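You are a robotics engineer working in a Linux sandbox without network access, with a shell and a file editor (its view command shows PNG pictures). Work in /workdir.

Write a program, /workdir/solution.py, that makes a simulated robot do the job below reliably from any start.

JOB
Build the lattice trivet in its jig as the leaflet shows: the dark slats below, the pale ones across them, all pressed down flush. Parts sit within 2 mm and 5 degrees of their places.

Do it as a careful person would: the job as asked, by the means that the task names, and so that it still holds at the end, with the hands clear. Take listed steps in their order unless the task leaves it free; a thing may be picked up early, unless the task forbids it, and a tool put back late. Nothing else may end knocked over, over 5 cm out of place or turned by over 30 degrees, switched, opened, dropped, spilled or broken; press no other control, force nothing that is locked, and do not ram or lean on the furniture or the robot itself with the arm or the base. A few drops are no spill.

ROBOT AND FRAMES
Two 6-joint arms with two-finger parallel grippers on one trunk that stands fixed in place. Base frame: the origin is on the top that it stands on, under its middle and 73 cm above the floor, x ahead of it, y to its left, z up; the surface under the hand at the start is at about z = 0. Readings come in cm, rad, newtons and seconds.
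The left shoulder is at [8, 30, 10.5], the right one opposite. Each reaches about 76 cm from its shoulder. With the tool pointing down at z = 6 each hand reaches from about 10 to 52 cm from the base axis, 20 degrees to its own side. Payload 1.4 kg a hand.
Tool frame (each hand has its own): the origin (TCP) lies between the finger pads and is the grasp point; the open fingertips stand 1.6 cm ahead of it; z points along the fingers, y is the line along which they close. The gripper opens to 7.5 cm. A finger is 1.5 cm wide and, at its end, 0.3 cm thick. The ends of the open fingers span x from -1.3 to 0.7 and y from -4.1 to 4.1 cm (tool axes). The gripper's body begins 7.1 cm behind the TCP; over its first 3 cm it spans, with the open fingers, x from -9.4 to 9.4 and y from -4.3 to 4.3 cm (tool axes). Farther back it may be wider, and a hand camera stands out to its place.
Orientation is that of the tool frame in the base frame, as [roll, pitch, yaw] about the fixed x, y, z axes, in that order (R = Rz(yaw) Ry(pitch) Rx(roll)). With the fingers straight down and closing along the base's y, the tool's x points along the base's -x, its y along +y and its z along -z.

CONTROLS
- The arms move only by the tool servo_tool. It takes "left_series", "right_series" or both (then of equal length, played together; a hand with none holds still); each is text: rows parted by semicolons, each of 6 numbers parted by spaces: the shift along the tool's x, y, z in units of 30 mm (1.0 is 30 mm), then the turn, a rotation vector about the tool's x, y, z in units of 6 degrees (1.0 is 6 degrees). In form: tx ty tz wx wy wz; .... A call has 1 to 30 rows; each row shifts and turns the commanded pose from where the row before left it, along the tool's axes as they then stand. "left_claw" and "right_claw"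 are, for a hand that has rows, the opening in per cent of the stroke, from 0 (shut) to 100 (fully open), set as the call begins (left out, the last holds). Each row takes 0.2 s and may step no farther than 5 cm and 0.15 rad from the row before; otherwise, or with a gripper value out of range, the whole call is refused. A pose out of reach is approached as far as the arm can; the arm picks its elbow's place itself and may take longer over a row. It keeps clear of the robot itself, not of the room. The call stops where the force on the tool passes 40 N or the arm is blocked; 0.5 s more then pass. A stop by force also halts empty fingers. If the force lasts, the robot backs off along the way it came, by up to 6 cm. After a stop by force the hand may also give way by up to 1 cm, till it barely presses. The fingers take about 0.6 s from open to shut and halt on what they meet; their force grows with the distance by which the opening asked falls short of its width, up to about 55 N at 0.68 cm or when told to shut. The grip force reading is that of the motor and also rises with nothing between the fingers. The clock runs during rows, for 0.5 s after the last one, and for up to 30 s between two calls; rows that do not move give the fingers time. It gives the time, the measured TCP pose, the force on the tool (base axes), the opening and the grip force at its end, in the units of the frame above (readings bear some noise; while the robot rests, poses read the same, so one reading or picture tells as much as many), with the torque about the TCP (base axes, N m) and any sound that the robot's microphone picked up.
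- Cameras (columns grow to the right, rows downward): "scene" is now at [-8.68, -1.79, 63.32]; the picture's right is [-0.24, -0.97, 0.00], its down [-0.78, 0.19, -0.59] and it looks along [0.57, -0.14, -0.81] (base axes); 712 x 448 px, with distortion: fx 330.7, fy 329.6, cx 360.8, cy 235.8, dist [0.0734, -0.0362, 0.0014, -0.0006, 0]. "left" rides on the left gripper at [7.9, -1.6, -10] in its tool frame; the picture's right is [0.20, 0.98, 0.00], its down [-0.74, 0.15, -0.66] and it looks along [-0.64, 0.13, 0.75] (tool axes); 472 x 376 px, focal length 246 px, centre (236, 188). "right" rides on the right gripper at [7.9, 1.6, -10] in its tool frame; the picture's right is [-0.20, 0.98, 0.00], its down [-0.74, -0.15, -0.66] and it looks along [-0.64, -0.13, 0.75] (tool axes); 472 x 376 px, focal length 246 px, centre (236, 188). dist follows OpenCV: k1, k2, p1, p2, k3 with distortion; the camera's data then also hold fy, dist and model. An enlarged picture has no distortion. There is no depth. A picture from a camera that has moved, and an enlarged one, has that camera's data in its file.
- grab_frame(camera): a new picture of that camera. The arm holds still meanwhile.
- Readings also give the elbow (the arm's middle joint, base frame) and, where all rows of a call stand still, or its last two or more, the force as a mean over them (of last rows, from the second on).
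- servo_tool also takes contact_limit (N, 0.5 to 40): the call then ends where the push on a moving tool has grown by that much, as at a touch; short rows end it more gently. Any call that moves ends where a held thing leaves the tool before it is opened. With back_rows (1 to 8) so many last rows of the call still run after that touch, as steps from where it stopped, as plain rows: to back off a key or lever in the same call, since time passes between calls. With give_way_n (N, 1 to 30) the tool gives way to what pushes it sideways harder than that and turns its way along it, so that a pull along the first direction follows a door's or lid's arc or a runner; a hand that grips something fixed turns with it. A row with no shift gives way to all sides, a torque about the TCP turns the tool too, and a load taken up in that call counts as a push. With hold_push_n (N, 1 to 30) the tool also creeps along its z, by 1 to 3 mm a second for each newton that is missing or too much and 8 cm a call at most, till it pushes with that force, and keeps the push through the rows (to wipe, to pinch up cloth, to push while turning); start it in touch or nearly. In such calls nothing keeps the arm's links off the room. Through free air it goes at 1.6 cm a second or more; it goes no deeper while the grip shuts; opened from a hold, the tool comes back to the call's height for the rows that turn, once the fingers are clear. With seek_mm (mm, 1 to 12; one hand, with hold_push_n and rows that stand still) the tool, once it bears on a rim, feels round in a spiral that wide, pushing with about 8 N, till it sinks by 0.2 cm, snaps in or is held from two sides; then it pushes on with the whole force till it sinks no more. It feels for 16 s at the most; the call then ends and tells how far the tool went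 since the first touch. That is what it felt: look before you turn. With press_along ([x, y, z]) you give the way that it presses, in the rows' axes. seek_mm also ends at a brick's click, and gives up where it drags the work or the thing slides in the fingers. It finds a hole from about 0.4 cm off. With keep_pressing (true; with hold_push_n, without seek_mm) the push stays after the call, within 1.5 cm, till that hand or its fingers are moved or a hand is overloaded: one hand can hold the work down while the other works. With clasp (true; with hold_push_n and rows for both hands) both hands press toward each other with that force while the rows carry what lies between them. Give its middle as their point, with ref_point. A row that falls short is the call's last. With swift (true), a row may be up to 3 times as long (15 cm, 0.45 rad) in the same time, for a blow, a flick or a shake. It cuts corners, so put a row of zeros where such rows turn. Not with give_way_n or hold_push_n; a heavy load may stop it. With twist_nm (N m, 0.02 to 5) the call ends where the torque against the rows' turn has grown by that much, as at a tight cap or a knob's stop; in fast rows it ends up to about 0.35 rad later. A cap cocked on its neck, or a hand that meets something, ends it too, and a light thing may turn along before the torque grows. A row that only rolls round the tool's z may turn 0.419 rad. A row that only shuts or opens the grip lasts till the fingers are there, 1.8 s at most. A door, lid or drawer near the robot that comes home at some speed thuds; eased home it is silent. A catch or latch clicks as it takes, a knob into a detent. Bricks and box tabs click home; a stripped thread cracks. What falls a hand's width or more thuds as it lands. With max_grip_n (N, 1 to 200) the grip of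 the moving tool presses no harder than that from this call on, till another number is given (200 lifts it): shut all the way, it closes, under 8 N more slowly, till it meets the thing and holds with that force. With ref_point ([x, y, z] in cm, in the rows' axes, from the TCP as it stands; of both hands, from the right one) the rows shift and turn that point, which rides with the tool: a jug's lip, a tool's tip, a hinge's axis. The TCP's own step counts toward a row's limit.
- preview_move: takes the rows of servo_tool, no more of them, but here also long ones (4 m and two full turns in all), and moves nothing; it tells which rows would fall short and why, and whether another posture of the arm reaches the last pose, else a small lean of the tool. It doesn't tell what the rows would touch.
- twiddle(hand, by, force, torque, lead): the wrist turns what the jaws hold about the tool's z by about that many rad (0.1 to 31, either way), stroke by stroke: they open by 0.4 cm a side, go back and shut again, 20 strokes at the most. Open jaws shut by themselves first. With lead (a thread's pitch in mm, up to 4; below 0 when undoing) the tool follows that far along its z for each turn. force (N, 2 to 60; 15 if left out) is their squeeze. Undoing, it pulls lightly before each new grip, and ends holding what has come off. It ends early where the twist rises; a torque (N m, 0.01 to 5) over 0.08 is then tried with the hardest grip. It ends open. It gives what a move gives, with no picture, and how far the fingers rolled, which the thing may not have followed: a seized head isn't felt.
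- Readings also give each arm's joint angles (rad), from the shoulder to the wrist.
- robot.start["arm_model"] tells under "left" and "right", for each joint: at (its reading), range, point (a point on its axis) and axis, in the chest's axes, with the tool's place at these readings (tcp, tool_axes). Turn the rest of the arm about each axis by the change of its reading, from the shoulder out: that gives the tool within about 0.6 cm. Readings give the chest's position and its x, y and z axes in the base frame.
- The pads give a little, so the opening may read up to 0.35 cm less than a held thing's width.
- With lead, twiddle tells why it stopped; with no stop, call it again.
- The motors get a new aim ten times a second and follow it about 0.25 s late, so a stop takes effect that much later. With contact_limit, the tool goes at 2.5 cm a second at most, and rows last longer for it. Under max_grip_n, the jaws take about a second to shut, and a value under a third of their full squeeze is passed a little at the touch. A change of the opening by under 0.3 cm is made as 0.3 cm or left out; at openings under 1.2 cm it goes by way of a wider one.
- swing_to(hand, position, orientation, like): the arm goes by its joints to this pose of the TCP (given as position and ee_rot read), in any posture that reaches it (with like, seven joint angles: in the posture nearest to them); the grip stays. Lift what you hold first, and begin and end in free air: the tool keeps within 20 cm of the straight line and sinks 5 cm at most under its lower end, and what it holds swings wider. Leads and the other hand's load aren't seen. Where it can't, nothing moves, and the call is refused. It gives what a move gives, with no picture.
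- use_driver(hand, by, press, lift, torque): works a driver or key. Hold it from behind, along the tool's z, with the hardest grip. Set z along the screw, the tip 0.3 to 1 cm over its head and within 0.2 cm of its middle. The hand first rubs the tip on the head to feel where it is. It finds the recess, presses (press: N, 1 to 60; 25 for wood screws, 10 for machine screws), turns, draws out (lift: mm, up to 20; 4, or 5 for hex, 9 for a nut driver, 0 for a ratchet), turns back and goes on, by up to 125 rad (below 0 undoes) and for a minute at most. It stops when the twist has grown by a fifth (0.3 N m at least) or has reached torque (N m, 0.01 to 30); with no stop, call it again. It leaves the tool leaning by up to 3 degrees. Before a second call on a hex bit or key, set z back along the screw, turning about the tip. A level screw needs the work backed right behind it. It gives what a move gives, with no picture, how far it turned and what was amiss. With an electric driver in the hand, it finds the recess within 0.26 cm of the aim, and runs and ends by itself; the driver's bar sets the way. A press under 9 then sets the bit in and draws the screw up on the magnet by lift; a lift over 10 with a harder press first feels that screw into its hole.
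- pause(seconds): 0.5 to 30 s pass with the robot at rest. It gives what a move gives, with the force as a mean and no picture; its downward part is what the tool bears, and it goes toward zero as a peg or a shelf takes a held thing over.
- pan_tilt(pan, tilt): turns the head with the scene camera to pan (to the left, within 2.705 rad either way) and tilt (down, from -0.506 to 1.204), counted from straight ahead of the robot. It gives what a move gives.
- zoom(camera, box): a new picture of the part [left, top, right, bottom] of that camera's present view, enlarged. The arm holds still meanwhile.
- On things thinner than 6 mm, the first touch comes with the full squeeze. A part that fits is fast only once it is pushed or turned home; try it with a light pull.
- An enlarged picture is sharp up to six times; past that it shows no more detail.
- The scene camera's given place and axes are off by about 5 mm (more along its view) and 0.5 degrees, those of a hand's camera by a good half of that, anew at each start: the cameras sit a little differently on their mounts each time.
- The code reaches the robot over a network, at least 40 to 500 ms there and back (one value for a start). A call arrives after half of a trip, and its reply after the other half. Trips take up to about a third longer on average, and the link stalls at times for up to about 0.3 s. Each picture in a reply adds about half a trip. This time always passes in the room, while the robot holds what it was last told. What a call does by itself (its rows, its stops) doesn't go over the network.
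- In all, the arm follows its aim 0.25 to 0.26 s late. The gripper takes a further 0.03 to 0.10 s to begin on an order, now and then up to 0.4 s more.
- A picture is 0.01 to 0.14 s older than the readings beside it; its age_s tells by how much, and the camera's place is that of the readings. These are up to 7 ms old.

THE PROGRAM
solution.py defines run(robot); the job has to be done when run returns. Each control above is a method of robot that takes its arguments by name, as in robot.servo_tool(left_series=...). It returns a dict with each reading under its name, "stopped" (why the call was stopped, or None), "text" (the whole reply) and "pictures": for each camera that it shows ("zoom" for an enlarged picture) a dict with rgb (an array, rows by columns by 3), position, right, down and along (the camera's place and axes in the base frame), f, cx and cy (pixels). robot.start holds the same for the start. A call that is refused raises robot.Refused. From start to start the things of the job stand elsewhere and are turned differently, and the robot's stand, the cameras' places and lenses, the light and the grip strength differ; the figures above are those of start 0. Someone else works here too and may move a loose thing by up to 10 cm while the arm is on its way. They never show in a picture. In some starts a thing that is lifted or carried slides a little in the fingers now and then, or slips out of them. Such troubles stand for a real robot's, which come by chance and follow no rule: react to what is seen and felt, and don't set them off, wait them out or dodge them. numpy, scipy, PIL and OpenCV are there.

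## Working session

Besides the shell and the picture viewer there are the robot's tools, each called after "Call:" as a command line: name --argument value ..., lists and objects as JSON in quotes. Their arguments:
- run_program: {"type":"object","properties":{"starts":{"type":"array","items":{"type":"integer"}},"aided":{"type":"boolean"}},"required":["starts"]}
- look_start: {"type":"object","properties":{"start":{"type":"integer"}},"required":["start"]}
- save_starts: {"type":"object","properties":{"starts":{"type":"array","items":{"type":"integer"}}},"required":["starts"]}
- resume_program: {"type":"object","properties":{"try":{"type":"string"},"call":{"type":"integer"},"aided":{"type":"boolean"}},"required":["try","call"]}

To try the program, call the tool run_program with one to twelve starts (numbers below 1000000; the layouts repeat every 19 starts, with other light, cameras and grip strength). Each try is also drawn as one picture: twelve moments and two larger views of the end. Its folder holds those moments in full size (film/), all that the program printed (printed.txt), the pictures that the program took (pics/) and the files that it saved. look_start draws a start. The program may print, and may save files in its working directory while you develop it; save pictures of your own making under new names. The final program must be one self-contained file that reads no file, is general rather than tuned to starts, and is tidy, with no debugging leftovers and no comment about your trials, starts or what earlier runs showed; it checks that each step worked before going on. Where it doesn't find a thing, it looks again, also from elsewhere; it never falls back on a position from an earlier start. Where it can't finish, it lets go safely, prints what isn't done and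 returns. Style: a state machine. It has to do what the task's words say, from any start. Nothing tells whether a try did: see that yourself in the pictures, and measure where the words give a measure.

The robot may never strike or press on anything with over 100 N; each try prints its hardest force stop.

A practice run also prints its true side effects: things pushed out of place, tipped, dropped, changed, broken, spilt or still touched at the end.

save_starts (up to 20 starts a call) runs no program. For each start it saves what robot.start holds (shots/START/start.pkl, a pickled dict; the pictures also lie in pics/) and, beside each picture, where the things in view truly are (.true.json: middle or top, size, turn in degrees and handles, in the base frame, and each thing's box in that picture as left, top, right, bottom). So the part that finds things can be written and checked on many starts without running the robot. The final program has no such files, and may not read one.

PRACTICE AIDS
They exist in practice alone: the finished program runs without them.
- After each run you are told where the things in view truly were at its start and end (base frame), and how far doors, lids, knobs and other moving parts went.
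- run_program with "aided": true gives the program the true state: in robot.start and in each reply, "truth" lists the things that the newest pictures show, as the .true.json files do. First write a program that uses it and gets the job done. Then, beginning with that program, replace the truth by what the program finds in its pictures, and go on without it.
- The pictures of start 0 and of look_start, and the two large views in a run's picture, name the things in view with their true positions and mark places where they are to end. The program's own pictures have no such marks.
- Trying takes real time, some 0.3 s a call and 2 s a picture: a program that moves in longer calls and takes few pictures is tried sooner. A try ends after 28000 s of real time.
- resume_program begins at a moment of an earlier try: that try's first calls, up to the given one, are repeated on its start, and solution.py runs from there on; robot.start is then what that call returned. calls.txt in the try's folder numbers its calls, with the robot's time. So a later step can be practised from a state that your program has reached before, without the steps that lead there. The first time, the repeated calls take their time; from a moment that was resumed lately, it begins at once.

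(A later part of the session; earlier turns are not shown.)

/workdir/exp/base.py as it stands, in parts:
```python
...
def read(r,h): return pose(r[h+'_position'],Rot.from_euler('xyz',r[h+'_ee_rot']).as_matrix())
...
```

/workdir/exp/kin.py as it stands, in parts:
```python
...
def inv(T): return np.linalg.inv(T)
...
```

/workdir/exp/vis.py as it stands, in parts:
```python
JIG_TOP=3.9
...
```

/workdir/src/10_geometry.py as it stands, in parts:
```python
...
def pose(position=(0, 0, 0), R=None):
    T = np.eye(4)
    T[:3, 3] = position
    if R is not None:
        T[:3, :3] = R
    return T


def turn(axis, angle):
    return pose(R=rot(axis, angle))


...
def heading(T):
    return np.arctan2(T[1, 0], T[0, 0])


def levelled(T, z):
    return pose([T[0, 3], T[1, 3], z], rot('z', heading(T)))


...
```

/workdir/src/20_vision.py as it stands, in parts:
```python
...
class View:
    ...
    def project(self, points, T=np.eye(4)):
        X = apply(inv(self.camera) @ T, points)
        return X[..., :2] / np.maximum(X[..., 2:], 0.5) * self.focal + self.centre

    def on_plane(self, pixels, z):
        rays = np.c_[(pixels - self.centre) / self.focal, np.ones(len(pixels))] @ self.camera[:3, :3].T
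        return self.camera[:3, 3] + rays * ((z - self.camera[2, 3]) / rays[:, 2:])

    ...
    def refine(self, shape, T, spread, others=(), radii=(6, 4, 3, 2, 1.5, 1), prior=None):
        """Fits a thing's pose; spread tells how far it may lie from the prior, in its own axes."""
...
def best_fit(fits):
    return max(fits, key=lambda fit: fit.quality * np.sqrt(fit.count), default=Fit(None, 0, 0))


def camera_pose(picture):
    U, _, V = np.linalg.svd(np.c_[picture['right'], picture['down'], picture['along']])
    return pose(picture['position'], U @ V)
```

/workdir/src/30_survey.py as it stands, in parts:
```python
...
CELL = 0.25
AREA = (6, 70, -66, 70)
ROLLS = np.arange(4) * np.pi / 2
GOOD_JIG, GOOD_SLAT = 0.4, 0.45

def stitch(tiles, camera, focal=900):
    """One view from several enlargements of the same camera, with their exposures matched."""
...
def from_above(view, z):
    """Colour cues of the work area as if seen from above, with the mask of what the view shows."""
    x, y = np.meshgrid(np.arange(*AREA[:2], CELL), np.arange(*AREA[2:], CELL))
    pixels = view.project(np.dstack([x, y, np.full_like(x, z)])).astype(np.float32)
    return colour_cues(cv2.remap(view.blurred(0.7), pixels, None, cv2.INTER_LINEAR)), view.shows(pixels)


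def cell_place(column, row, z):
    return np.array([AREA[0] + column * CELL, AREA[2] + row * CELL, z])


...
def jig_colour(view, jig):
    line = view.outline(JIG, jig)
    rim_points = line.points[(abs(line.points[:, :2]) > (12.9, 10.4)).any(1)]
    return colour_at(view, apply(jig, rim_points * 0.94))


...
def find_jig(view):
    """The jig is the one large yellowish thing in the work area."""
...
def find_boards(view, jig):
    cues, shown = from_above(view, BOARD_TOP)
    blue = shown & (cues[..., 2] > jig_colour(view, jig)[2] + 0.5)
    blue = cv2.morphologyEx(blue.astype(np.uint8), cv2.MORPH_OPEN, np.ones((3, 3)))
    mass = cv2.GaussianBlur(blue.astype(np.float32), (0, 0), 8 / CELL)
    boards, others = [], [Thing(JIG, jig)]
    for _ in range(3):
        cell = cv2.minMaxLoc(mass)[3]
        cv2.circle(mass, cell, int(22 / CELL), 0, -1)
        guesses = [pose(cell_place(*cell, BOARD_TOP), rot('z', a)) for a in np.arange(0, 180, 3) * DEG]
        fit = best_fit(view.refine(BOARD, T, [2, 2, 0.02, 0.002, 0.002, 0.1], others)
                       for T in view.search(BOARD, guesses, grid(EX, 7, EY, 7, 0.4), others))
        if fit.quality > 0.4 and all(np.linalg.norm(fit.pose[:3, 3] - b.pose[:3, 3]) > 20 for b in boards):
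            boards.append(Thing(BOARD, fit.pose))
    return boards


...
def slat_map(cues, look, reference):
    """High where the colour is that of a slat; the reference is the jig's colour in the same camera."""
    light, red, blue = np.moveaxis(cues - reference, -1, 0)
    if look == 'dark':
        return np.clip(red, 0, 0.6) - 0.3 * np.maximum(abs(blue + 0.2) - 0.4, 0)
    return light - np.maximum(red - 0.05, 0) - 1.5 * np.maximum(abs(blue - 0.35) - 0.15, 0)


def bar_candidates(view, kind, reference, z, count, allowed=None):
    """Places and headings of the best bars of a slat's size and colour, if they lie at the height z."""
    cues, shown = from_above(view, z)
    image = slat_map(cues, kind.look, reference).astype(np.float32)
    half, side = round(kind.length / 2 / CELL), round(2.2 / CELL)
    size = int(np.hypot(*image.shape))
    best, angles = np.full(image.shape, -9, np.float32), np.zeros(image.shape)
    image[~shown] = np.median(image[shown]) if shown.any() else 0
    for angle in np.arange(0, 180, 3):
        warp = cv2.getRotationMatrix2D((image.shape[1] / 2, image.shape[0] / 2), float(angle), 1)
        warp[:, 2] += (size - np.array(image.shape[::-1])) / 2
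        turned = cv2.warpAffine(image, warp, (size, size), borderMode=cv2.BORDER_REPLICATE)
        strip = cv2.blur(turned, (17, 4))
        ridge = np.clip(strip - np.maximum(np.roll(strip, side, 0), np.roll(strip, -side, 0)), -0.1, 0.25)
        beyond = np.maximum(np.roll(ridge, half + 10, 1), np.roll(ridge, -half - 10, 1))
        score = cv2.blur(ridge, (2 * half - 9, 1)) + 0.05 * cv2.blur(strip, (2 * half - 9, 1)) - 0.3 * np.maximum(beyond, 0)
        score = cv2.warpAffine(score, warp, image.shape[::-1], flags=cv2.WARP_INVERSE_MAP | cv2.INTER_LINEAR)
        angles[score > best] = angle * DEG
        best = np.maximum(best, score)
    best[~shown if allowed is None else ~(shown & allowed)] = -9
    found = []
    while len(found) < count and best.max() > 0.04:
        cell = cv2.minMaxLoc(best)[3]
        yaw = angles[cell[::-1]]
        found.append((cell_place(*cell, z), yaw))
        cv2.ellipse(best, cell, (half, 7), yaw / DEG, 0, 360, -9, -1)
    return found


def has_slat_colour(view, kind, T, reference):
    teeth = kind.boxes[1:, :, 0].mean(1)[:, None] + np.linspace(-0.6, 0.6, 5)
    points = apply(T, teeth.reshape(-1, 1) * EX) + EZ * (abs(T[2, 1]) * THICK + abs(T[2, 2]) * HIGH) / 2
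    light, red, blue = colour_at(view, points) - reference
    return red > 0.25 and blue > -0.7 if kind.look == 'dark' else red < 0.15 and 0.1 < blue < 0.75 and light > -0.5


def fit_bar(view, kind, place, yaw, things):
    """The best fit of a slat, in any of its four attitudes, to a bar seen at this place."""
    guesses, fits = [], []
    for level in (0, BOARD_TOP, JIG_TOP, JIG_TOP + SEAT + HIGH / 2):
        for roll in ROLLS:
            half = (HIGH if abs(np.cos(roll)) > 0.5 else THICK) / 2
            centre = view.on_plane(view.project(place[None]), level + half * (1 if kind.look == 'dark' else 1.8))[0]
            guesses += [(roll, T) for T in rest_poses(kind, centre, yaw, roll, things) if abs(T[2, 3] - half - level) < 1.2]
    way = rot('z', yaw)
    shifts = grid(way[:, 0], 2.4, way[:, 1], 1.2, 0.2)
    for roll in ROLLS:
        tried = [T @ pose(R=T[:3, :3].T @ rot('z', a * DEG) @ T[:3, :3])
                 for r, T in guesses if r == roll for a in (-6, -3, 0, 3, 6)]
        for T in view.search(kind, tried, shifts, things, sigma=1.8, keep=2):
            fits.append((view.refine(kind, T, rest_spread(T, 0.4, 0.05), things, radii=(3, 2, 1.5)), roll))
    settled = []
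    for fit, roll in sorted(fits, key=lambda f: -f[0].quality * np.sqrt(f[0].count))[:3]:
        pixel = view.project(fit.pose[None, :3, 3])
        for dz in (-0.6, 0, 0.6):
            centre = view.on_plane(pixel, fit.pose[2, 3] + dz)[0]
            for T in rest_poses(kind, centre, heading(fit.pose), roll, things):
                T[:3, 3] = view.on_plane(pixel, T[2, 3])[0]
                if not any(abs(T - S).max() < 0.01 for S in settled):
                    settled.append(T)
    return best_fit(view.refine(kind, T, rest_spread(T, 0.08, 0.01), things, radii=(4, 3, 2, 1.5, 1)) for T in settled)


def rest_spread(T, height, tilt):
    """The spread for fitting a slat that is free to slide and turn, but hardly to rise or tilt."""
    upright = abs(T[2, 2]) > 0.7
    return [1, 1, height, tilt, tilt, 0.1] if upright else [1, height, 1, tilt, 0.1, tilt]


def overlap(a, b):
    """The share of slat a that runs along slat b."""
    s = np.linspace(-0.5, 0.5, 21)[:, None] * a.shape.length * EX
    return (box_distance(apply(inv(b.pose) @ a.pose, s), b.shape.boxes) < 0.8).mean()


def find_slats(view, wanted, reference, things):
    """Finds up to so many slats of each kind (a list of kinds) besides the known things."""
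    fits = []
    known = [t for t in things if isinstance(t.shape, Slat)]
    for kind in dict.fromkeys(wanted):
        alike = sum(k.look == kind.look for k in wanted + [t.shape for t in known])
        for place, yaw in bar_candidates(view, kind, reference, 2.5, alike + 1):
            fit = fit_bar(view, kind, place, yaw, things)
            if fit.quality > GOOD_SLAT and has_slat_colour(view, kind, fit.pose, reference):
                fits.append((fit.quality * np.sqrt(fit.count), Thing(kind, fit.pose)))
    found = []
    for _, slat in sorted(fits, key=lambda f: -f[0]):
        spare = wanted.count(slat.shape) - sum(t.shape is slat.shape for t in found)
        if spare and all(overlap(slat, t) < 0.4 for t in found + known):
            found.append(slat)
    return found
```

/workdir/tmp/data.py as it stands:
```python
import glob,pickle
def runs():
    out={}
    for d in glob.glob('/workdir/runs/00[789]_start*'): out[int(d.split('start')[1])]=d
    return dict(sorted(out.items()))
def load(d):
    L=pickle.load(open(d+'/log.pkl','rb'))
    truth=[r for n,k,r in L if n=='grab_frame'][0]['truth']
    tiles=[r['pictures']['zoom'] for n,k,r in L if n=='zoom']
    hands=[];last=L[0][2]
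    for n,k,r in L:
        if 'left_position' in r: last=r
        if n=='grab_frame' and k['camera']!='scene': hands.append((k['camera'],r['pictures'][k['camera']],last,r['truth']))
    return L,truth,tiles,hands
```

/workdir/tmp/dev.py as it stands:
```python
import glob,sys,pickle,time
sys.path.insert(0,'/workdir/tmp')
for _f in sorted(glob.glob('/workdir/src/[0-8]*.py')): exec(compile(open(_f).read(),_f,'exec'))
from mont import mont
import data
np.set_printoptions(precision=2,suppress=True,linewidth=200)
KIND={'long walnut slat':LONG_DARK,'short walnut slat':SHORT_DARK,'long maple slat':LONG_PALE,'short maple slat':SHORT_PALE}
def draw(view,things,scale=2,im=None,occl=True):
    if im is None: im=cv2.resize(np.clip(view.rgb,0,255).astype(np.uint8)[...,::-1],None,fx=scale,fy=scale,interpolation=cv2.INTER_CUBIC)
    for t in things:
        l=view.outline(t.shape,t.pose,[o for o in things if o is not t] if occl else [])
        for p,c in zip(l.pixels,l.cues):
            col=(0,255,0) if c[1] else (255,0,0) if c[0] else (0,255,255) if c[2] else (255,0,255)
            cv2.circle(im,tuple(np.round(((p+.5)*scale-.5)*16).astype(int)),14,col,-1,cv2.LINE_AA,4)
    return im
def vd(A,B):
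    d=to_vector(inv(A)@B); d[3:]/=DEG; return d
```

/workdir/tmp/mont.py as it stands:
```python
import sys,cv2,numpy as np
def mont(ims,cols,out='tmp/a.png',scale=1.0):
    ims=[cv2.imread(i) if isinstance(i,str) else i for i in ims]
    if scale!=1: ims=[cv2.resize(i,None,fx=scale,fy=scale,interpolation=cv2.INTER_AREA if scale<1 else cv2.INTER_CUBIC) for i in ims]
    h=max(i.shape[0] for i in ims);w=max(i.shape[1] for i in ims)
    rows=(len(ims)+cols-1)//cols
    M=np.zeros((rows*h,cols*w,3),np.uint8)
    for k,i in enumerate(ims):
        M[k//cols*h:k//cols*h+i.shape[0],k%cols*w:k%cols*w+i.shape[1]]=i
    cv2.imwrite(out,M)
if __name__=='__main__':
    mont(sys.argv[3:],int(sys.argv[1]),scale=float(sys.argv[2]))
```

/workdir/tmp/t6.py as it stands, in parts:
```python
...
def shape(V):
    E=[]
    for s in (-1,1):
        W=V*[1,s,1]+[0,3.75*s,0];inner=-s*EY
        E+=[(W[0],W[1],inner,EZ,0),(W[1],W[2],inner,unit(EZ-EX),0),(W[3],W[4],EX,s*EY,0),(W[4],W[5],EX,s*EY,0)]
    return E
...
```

View /workdir/tmp/a.png

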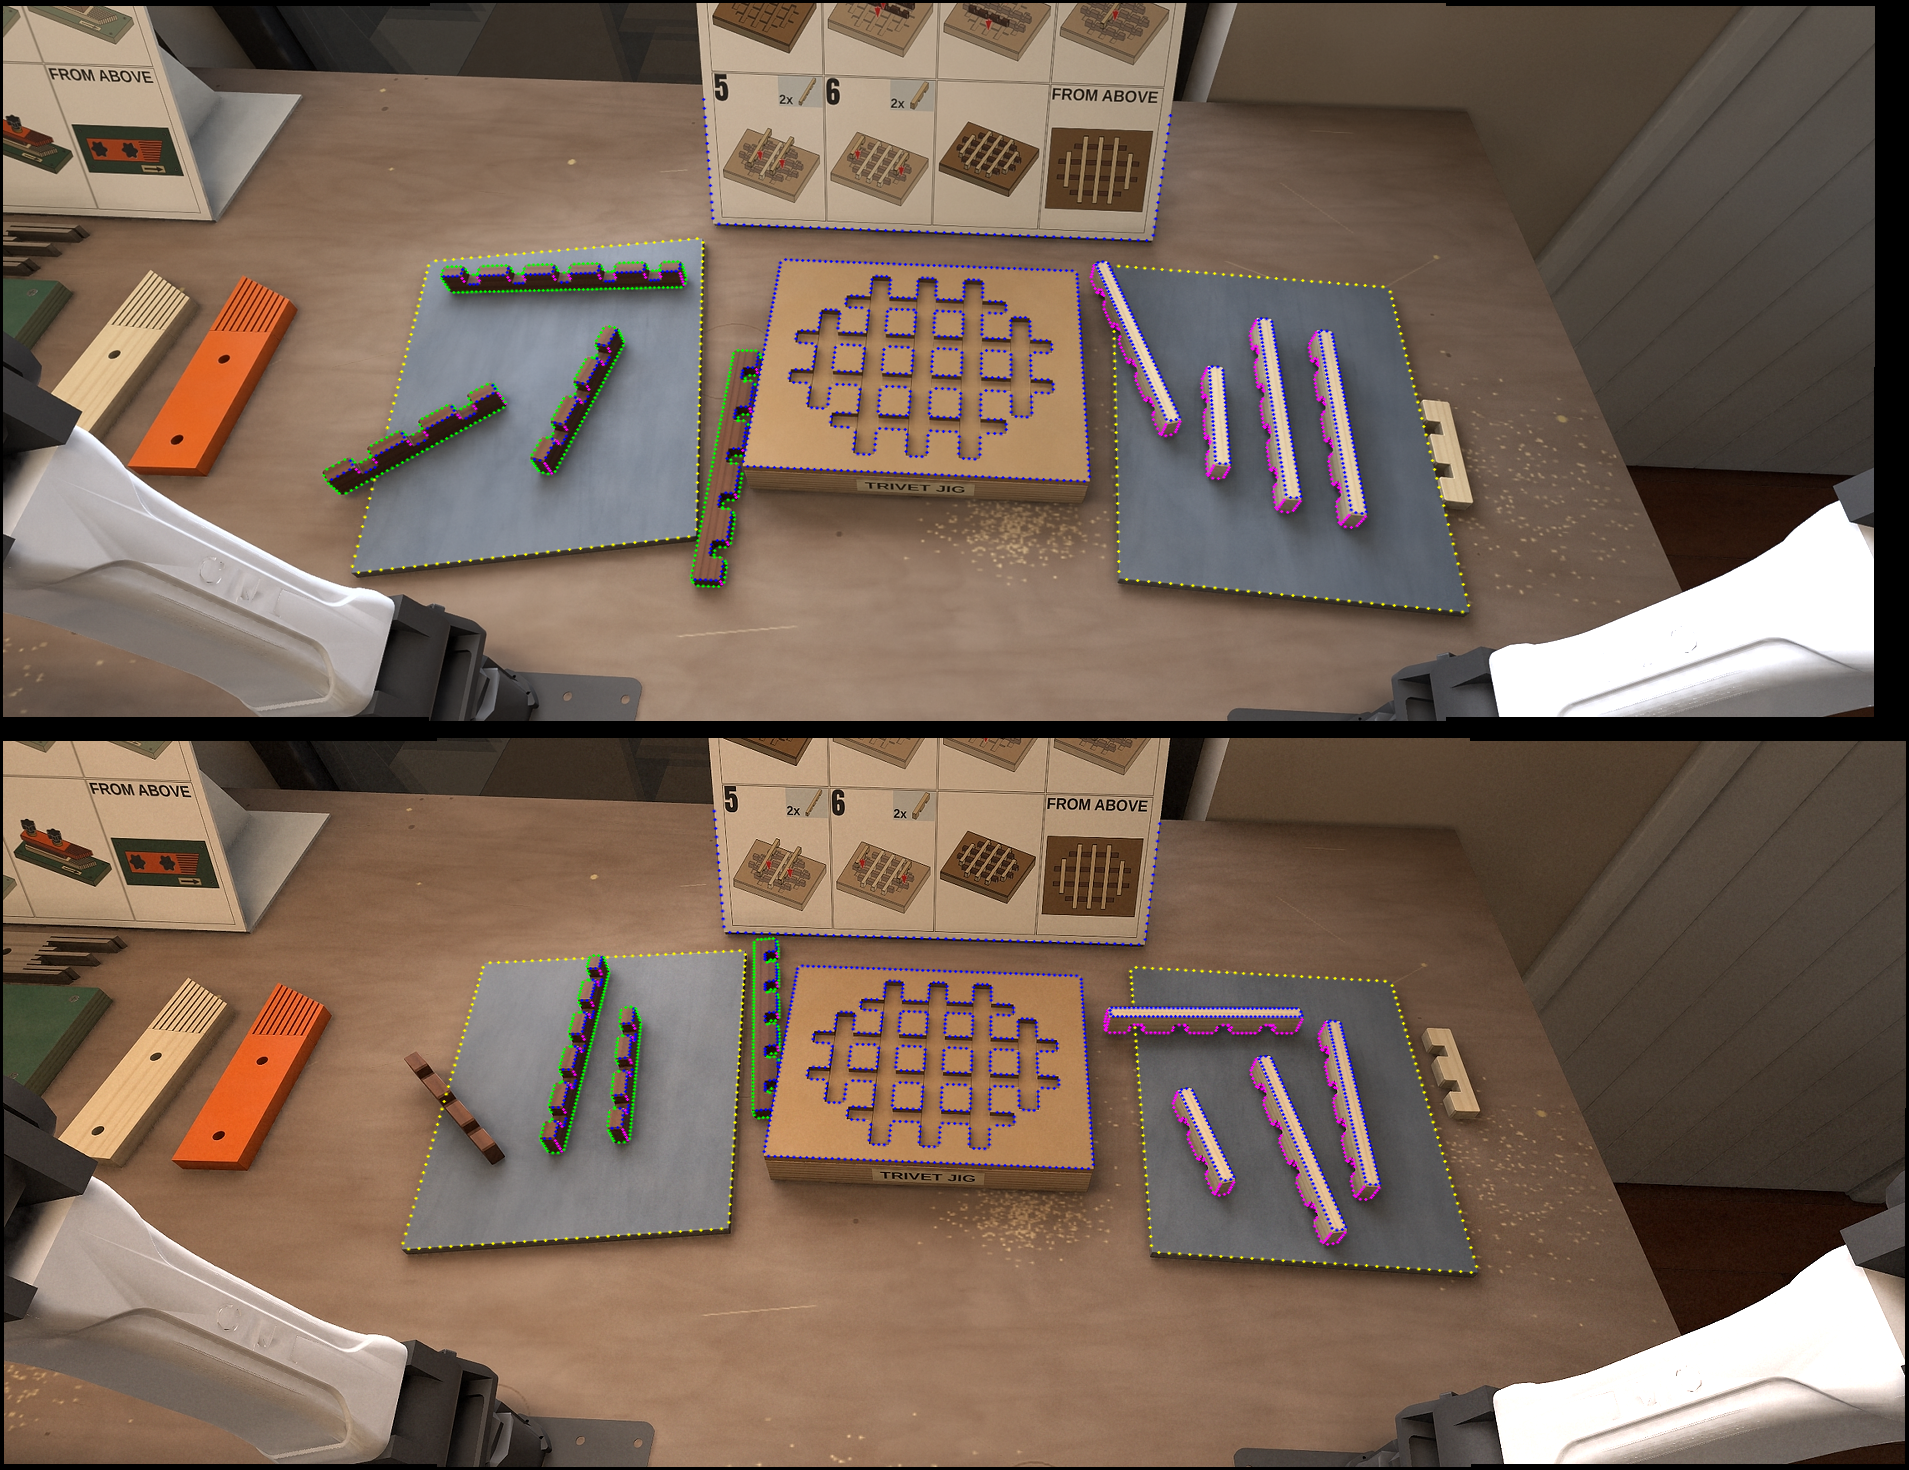

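```bash
cd /workdir; cat > tmp/t11.py <<'E'
exec(open('/workdir/tmp/dev.py').read())
R=data.runs();ims=[]
s=int(sys.argv[1])
L,truth,tiles,hands=data.load(R[s]);t0=time.time()
v=stitch(tiles,camera_pose(tiles[0]))
f=find_jig(v);J=levelled(f.pose,JIG_TOP);v.camera=J@inv(f.pose)@v.camera
things=[Thing(JIG,J)]+find_boards(v,J);ref=jig_colour(v,J)
for kind in (SHORT_DARK,SHORT_PALE):
    cues,shown=from_above(v,2.5);m=slat_map(cues,kind.look,ref)
    im=cv2.applyColorMap(np.clip((m+(1.2 if kind.look=='pale' else .2))*(140 if kind.look=='pale' else 300),0,255).astype(np.uint8),cv2.COLORMAP_TURBO)
    for place,yaw in bar_candidates(v,kind,ref,2.5,10):
        fit=fit_bar(v,kind,place,yaw,things)
        print(kind.name,place,'%.0f'%(yaw/DEG),'q %.2f n %d'%fit[1:],fit.pose is not None and (fit.pose[:3,3],has_slat_colour(v,kind,fit.pose,ref)))
    ims.append(im.transpose(1,0,2)[::-1,::-1])
mont(ims,1,scale=2)
E
python3 tmp/t11.py 27
```

```text
short dark slat [48.75 19.5   2.5 ] 15 q 0.57 n 106 (array([50.26, 19.93,  0.6 ]), np.True_)
short dark slat [37.75 30.    2.5 ] 12 q 0.80 n 101 (array([38.72, 30.17,  2.01]), np.True_)
short dark slat [36.5  34.25  2.5 ] 177 q 0.72 n 101 (array([37.21, 34.72,  2.  ]), np.True_)
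short dark slat [42.   18.75  2.5 ] 15 q 0.57 n 85 (array([42.44, 18.66,  0.6 ]), np.True_)
short dark slat [46.   35.25  2.5 ] 12 q 0.72 n 100 (array([45.19, 35.33,  2.  ]), np.True_)
short dark slat [34.  43.5  2.5] 54 q 0.73 n 108 (array([34.26, 43.66,  1.98]), np.True_)
short dark slat [35.5  17.75  2.5 ] 177 q 0.46 n 65 (array([38.47, 18.  ,  0.6 ]), np.True_)
short dark slat [29.75 39.5   2.5 ] 39 q 0.53 n 105 (array([31.9 , 41.07,  1.99]), np.True_)
short dark slat [44.5  31.25  2.5 ] 3 q 0.50 n 101 (array([42.7 , 30.83,  2.01]), np.True_)
short dark slat [31.   33.25  2.5 ] 18 q 0.49 n 102 (array([33.21, 34.42,  2.  ]), np.True_)
short pale slat [ 34.5  -19.25   2.5 ] 15 q 0.73 n 72 (array([ 34.37, -19.14,   2.01]), np.True_)
short pale slat [ 39.  -26.    2.5] 18 q 0.64 n 72 (array([ 38.35, -26.01,   2.  ]), np.True_)
short pale slat [ 38.25 -31.75   2.5 ] 9 q 0.51 n 72 (array([ 36.16, -31.89,   1.99]), np.True_)
short pale slat [ 33.25 -27.     2.5 ] 21 q 0.55 n 72 (array([ 34.69, -26.69,   2.  ]), np.True_)
short pale slat [65.75 26.    2.5 ] 9 q 0.35 n 77 (array([66.69, 26.37,  0.6 ]), np.True_)
short pale slat [ 42.75 -32.     2.5 ] 9 q 0.50 n 72 (array([ 40.18, -31.95,   1.99]), np.True_)
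short pale slat [ 48.  -18.    2.5] 102 q 0.66 n 73 (array([ 47.57, -16.69,   2.01]), np.True_)
short pale slat [ 48.25 -24.     2.5 ] 102 q 0.70 n 73 (array([ 47.99, -24.64,   2.  ]), np.True_)
short pale slat [64.   -4.75  2.5 ] 162 q 0.32 n 77 (array([66.35, -5.34,  0.6 ]), np.True_)
short pale slat [ 28.75 -27.75   2.5 ] 0 q 0.68 n 72 (array([ 30.4 , -27.49,   2.  ]), np.True_)
```

View /workdir/tmp/a.png

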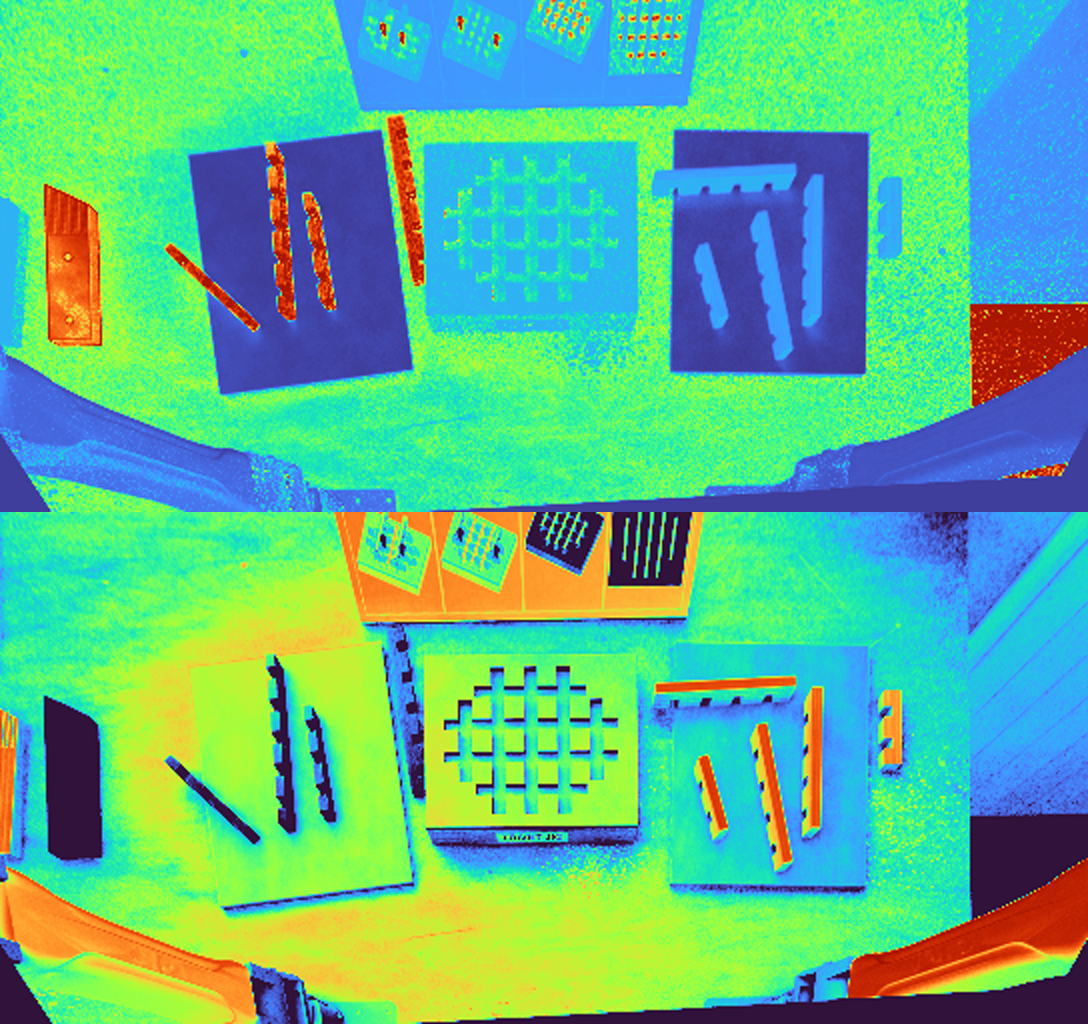

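```bash
cd /workdir; python3 - <<'E'
s=open('src/30_survey.py').read()
a=s.index("def bar_candidates");b=s.index("def has_slat_colour")
s=s[:a]+'''def bar_scores(view, kind, reference):
    """For each cell of the work area, how much it looks like the middle of such a slat, and at which heading."""
    cues, shown = from_above(view, BAR_LEVEL)
    image = slat_map(cues, kind.look, reference).astype(np.float32)
    half, side, size = round(kind.length / 2 / CELL), round(2.2 / CELL), int(np.hypot(*image.shape))
    best, angles = np.zeros(image.shape, np.float32), np.zeros(image.shape)
    image[~shown] = np.median(image[shown]) if shown.any() else 0
    for angle in range(0, 180, 3):
        warp = cv2.getRotationMatrix2D((image.shape[1] / 2, image.shape[0] / 2), angle, 1)
        warp[:, 2] += (size - np.array(image.shape[::-1])) / 2
        strip = cv2.blur(cv2.warpAffine(image, warp, (size, size), borderMode=cv2.BORDER_REPLICATE), (9, 4))
        ridge = strip - np.maximum(np.roll(strip, side, 0), np.roll(strip, -side, 0))
        ridge /= abs(ridge) + 0.4
        beyond = np.maximum(np.roll(ridge, half + 6, 1), np.roll(ridge, -half - 6, 1))
        score = cv2.blur(ridge, (2 * half - 3, 1)) - 0.15 * np.maximum(beyond, 0)
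        score = cv2.warpAffine(score, warp, image.shape[::-1], flags=cv2.WARP_INVERSE_MAP | cv2.INTER_LINEAR)
        angles[score > best] = angle * DEG
        best = np.maximum(best, score)
    return best * shown, angles


def strike_out(scores, view, slat):
    ends = view.on_plane(view.project(np.outer([-0.5, 0.5], EX * slat.shape.length), slat.pose), BAR_LEVEL)
    cells = ((ends[:, :2] - AREA[::2]) / CELL).round().astype(int)
    cv2.line(scores, *map(tuple, cells.tolist()), 0, round(3.4 / CELL))


'''+s[b:]
a=s.index("def find_slats")
s=s[:a]+'''def find_slats(view, wanted, reference, things):
    """Finds the wanted slats (a list of kinds, the long ones first) besides the known things."""
    fits, known = [], [t for t in things if isinstance(t.shape, Slat)]
    for kind in dict.fromkeys(wanted):
        scores, angles = bar_scores(view, kind, reference)
        for slat in known + [slat for fit, slat in fits if fit.quality > SURE_SLAT]:
            strike_out(scores, view, slat)
        for _ in range(wanted.count(kind) + 6):
            sure = sum(slat.shape is kind and fit.quality > SURE_SLAT for fit, slat in fits)
            if scores.max() < 0.06 or sure >= wanted.count(kind):
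                break
            cell = cv2.minMaxLoc(scores)[3]
            place, yaw = cell_place(*cell, BAR_LEVEL), angles[cell[::-1]]
            cv2.ellipse(scores, cell, (round(4 / CELL), round(1.5 / CELL)), yaw / DEG, 0, 360, 0, -1)
            fit = fit_bar(view, kind, place, yaw, things)
            if fit.quality > GOOD_SLAT and has_slat_colour(view, kind, fit.pose, reference):
                slat = Thing(kind, fit.pose)
                if all(overlap(slat, other) < 0.4 or fit.quality > f.quality for f, other in fits):
                    fits = [(f, o) for f, o in fits if o.shape is not kind or overlap(slat, o) < 0.4] + [(fit, slat)]
                if fit.quality > SURE_SLAT:
                    strike_out(scores, view, slat)
    found = []
    for _, slat in sorted(fits, key=lambda f: -f[0].quality * f[0].count ** 0.3):
        spare = wanted.count(slat.shape) - sum(t.shape is slat.shape for t in found)
        if spare and all(overlap(slat, t) < 0.4 for t in found + known):
            found.append(slat)
    return found


'''
s=s.replace("GOOD_JIG, GOOD_SLAT = 0.4, 0.45","BAR_LEVEL = 2.5\nGOOD_JIG, GOOD_SLAT, SURE_SLAT = 0.4, 0.45, 0.65")
open('src/30_survey.py','w').write(s)
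E
(OMP_NUM_THREADS=1 python3 tmp/t10.py 19 20 21 22 23 24 25 26 27 28 > tmp/o1 2>&1 & OMP_NUM_THREADS=1 python3 tmp/t10.py 29 30 31 32 33 34 35 36 37 > tmp/o2 2>&1; wait); cat tmp/o1 tmp/o2
```

```text
19 jig 0.76 [0.43 0.88 0.05] boards 2 leaf [array([57.81, -7.34])] slats 9 t 4.5 3.4
    short pale slat [42.0, -52.2, 1.8] [0.02 0.01 0.01] 1.3 tilt 9/15 q 0.51
20 jig 0.76 [ 0.81 -0.15  0.1 ] boards 2 leaf [array([52.88,  2.  ])] slats 9 t 4.1 2.7
21 jig 0.74 [-0.3   0.41  0.04] boards 2 leaf [array([57.95, 12.02])] slats 9 t 4.3 3.1
    short pale slat [36.7, -32.1, 1.9] [ 0.26 -0.11 -0.09] -0.9 tilt 9/13 q 0.67
22 jig 0.76 [0.63 0.07 0.79] boards 2 leaf [array([57.13, -6.15])] slats 9 t 4.1 3.0
23 jig 0.74 [-0.15  0.7  -0.39] boards 2 leaf [array([56.38,  1.59])] slats 9 t 4.2 3.0
24 jig 0.77 [ 0.07 -0.32 -0.25] boards 3 leaf [array([58.58, -3.54])] slats 9 t 4.1 3.2
25 jig 0.77 [-0.2   0.02  0.21] boards 2 leaf [array([47.74, -3.55])] slats 9 t 4.1 4.4
26 jig 0.77 [-0.16  0.63  0.44] boards 2 leaf [array([57.99, 12.87])] slats 9 t 4.3 3.3
27 jig 0.76 [ 1.44 -0.19  0.6 ] boards 2 leaf [array([58.37,  2.83])] slats 9 t 4.1 4.8
28 jig 0.75 [-0.27 -0.19 -0.18] boards 2 leaf [array([52.9 ,  6.99])] slats 8 t 4.4 3.2
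29 jig 0.75 [-0.11  0.28 -0.38] boards 2 leaf [array([56.71,  3.5 ])] slats 9 t 4.6 2.9
30 jig 0.76 [-0.59 -0.33  0.19] boards 2 leaf [array([57.68, -2.58])] slats 9 t 4.4 4.2
31 jig 0.73 [ 1.03 -0.13 -1.06] boards 2 leaf [array([57.14,  3.06])] slats 9 t 4.6 3.5
32 jig 0.75 [0.74 0.93 0.41] boards 3 leaf [array([57.41,  5.06])] slats 9 t 4.2 5.3
33 jig 0.73 [-0.29 -0.05  0.29] boards 2 leaf [array([57.77, -3.9 ])] slats 9 t 4.1 4.0
    long pale slat [34.8, -19.8, 1.7] [-0.03  0.18 -0.06] -0.2 tilt 3/13 q 0.46
34 jig 0.70 [-0.63  1.08 -0.29] boards 2 leaf [array([53.12,  7.99])] slats 9 t 4.2 5.5
    long pale slat [39.0, -9.9, 1.8] [-0.08  0.   -0.01] 0.0 tilt 5/9 q 0.55
35 jig 0.76 [ 0.08 -0.09  0.28] boards 2 leaf [array([ 56.97, -10.37])] slats 9 t 4.1 2.8
36 jig 0.73 [ 0.17 -0.02 -0.1 ] boards 3 leaf [array([58.4 , 10.27])] slats 9 t 3.9 5.9
    short dark slat [34.2, 55.5, 1.9] [ 0.    0.14 -0.04] 0.1 tilt 6/9 q 0.50
37 jig 0.75 [-0.74  1.24  0.01] boards 3 leaf [array([47.88, 12.09])] slats 9 t 4.3 3.9
```

```bash
cd /workdir; python3 - <<'E'
s=open('src/30_survey.py').read()
s=s.replace('''            boards.append(Thing(BOARD, fit.pose))
    return boards''','''            boards.append(fit)
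    return [Thing(BOARD, fit.pose) for fit in sorted(boards, key=lambda f: -f.quality * f.count)[:2]]''')
s=s.replace('''    return best_fit(view.refine(kind, T, rest_spread(T, 0.08, 0.01), things, radii=(4, 3, 2, 1.5, 1)) for T in settled)
''','''    settled += [T @ turn('x', a * DEG) for T in settled if abs(T[2, 0]) > 0.01 for a in (-12, 12)]
    return best_fit(view.refine(kind, T, rest_spread(T, 0.08, 0.01), things, radii=(4, 3, 2, 1.5, 1)) for T in settled)
''')
s=s.replace('''    upright = abs(T[2, 2]) > 0.7
    return [1, 1, height, tilt, tilt, 0.1] if upright else [1, height, 1, tilt, 0.1, tilt]''','''    roll = 0.1 if abs(T[2, 0]) > 0.01 else tilt
    return [1, 1, height, roll, tilt, 0.1] if abs(T[2, 2]) > 0.7 else [1, height, 1, roll, 0.1, tilt]''')
open('src/30_survey.py','w').write(s)
E
cat > tmp/t11.py <<'E'
exec(open('/workdir/tmp/dev.py').read())
R=data.runs();ims=[]
_fb=fit_bar
def fit_bar(view,kind,place,yaw,things):
    f=_fb(view,kind,place,yaw,things)
    print(kind.name,place,'%.0f'%(yaw/DEG),'q %.2f n %d'%f[1:],f.pose is not None and (f.pose[:3,3],f.pose[2,2].round(2),has_slat_colour(v,kind,f.pose,ref)));return f
for s in map(int,sys.argv[1:]):
    L,truth,tiles,hands=data.load(R[s]);t0=time.time()
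    v=stitch(tiles,camera_pose(tiles[0]))
    f=find_jig(v);J=levelled(f.pose,JIG_TOP);v.camera=J@inv(f.pose)@v.camera
    things=[Thing(JIG,J)]+find_boards(v,J);ref=jig_colour(v,J)
    S=find_slats(v,[x.kind for x in SLOTS],ref,things)
    ims.append(draw(v,things+S,1)[150:650,300:1650])
mont(ims,1,scale=1.4)
E
python3 tmp/t11.py 28 33
```

```text
long dark slat [31.5  40.25  2.5 ] 0 q 0.81 n 155 (array([31.88, 40.57,  2.01]), np.float64(1.0), np.True_)
long dark slat [33.  26.5  2.5] 0 q 0.78 n 155 (array([33.2 , 26.6 ,  2.02]), np.float64(1.0), np.True_)
short dark slat [27.  36.   2.5] 0 q 0.78 n 103 (array([27.36, 36.26,  2.  ]), np.float64(1.0), np.True_)
short dark slat [33.5 32.   2.5] 3 q 0.80 n 102 (array([33.96, 32.35,  2.01]), np.float64(1.0), np.True_)
long pale slat [ 32.5  -29.25   2.5 ] 177 q 0.67 n 126 (array([ 32.32, -28.92,   2.  ]), np.float64(1.0), np.True_)
long pale slat [ 35.   -23.75   2.5 ] 0 q 0.70 n 126 (array([ 34.63, -23.73,   2.  ]), np.float64(1.0), np.True_)
long pale slat [ 36.  -14.    2.5] 3 q 0.74 n 124 (array([ 35.46, -14.13,   2.02]), np.float64(1.0), np.True_)
short pale slat [29.   37.75  2.5 ] 174 q 0.36 n 78 (array([29.34, 38.15,  1.49]), np.float64(-0.0), np.True_)
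short pale slat [30.   33.75  2.5 ] 3 q 0.34 n 78 (array([32.6 , 33.13,  1.5 ]), np.float64(-0.0), np.False_)
short pale slat [59.75 -3.    2.5 ] 168 q 0.42 n 73 (array([61.28, -3.56,  1.1 ]), np.float64(1.0), np.True_)
short pale slat [ 38.   -18.25   2.5 ] 15 q 0.71 n 72 (array([ 37.45, -18.25,   2.  ]), np.float64(1.0), np.True_)
short pale slat [24.75 38.    2.5 ] 9 q 0.35 n 78 (array([25.95, 37.29,  1.5 ]), np.float64(-0.0), np.False_)
short pale slat [52.75 -8.5   2.5 ] 90 q 0.34 n 78 (array([53.42, -9.6 ,  0.6 ]), np.float64(0.0), np.True_)
short pale slat [ 13.  -42.5   2.5] 96 q 0.20 n 71 (array([ 13.92, -42.15,   1.1 ]), np.float64(1.0), np.True_)
short pale slat [30.5 29.   2.5] 9 q 0.28 n 72 (array([31.82, 30.06,  2.  ]), np.float64(1.0), np.True_)
long dark slat [36.25 29.75  2.5 ] 177 q 0.79 n 155 (array([36.68, 30.3 ,  2.  ]), np.float64(1.0), np.True_)
long dark slat [37.75 18.5   2.5 ] 0 q 0.77 n 154 (array([38.01, 18.62,  2.02]), np.float64(1.0), np.True_)
short dark slat [38.5  24.25  2.5 ] 0 q 0.78 n 101 (array([38.86, 24.35,  2.01]), np.float64(1.0), np.True_)
short dark slat [33.  38.   2.5] 42 q 0.68 n 108 (array([33.05, 37.96,  1.98]), np.float64(1.0), np.True_)
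long pale slat [ 36.75 -35.     2.5 ] 171 q 0.67 n 126 (array([ 36.24, -34.55,   2.01]), np.float64(1.0), np.True_)
long pale slat [ 35.25 -19.75   2.5 ] 3 q 0.84 n 128 (array([ 34.94, -20.28,   1.72]), np.float64(0.94), np.True_)
long pale slat [ 35.25 -43.     2.5 ] 171 q 0.64 n 126 (array([ 34.79, -42.82,   2.  ]), np.float64(1.0), np.True_)
long pale slat [38.5  21.25  2.5 ] 3 q 0.24 n 126 (array([36.79, 22.34,  2.  ]), np.float64(1.0), np.True_)
long pale slat [38.5  26.75  2.5 ] 0 q 0.30 n 126 (array([36.42, 28.12,  2.  ]), np.float64(1.0), np.True_)
long pale slat [ 66.75 -26.25   2.5 ] 168 q 0.45 n 124 (array([ 67.9 , -26.74,   1.1 ]), np.float64(1.0), np.True_)
long pale slat [ 69.75 -14.75   2.5 ] 177 q 0.29 n 124 (array([ 67.71, -15.34,   1.1 ]), np.float64(1.0), np.True_)
long pale slat [ 31.  -42.    2.5] 165 q 0.43 n 126 (array([ 33.64, -42.68,   2.  ]), np.float64(1.0), np.True_)
long pale slat [ 39.5 -43.5   2.5] 177 q 0.40 n 126 (array([ 37.54, -43.19,   1.99]), np.float64(1.0), np.True_)
short pale slat [ 64.5 -14.5   2.5] 165 q 0.42 n 71 (array([ 66.09, -15.11,   1.1 ]), np.float64(1.0), np.True_)
short pale slat [ 48.75 -25.5    2.5 ] 27 q 0.70 n 73 (array([ 48.63, -25.25,   2.  ]), np.float64(1.0), np.True_)
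short pale slat [ 57.5 -19.5   2.5] 93 q 0.35 n 73 (array([ 56.61, -19.92,   1.1 ]), np.float64(1.0), np.True_)
short pale slat [ 39.25 -43.75   2.5 ] 177 q 0.58 n 72 (array([ 38.81, -43.35,   1.99]), np.float64(1.0), np.True_)
short pale slat [ 33.5 -46.5   2.5] 168 q 0.66 n 72 (array([ 32.73, -45.79,   1.99]), np.float64(1.0), np.True_)
```

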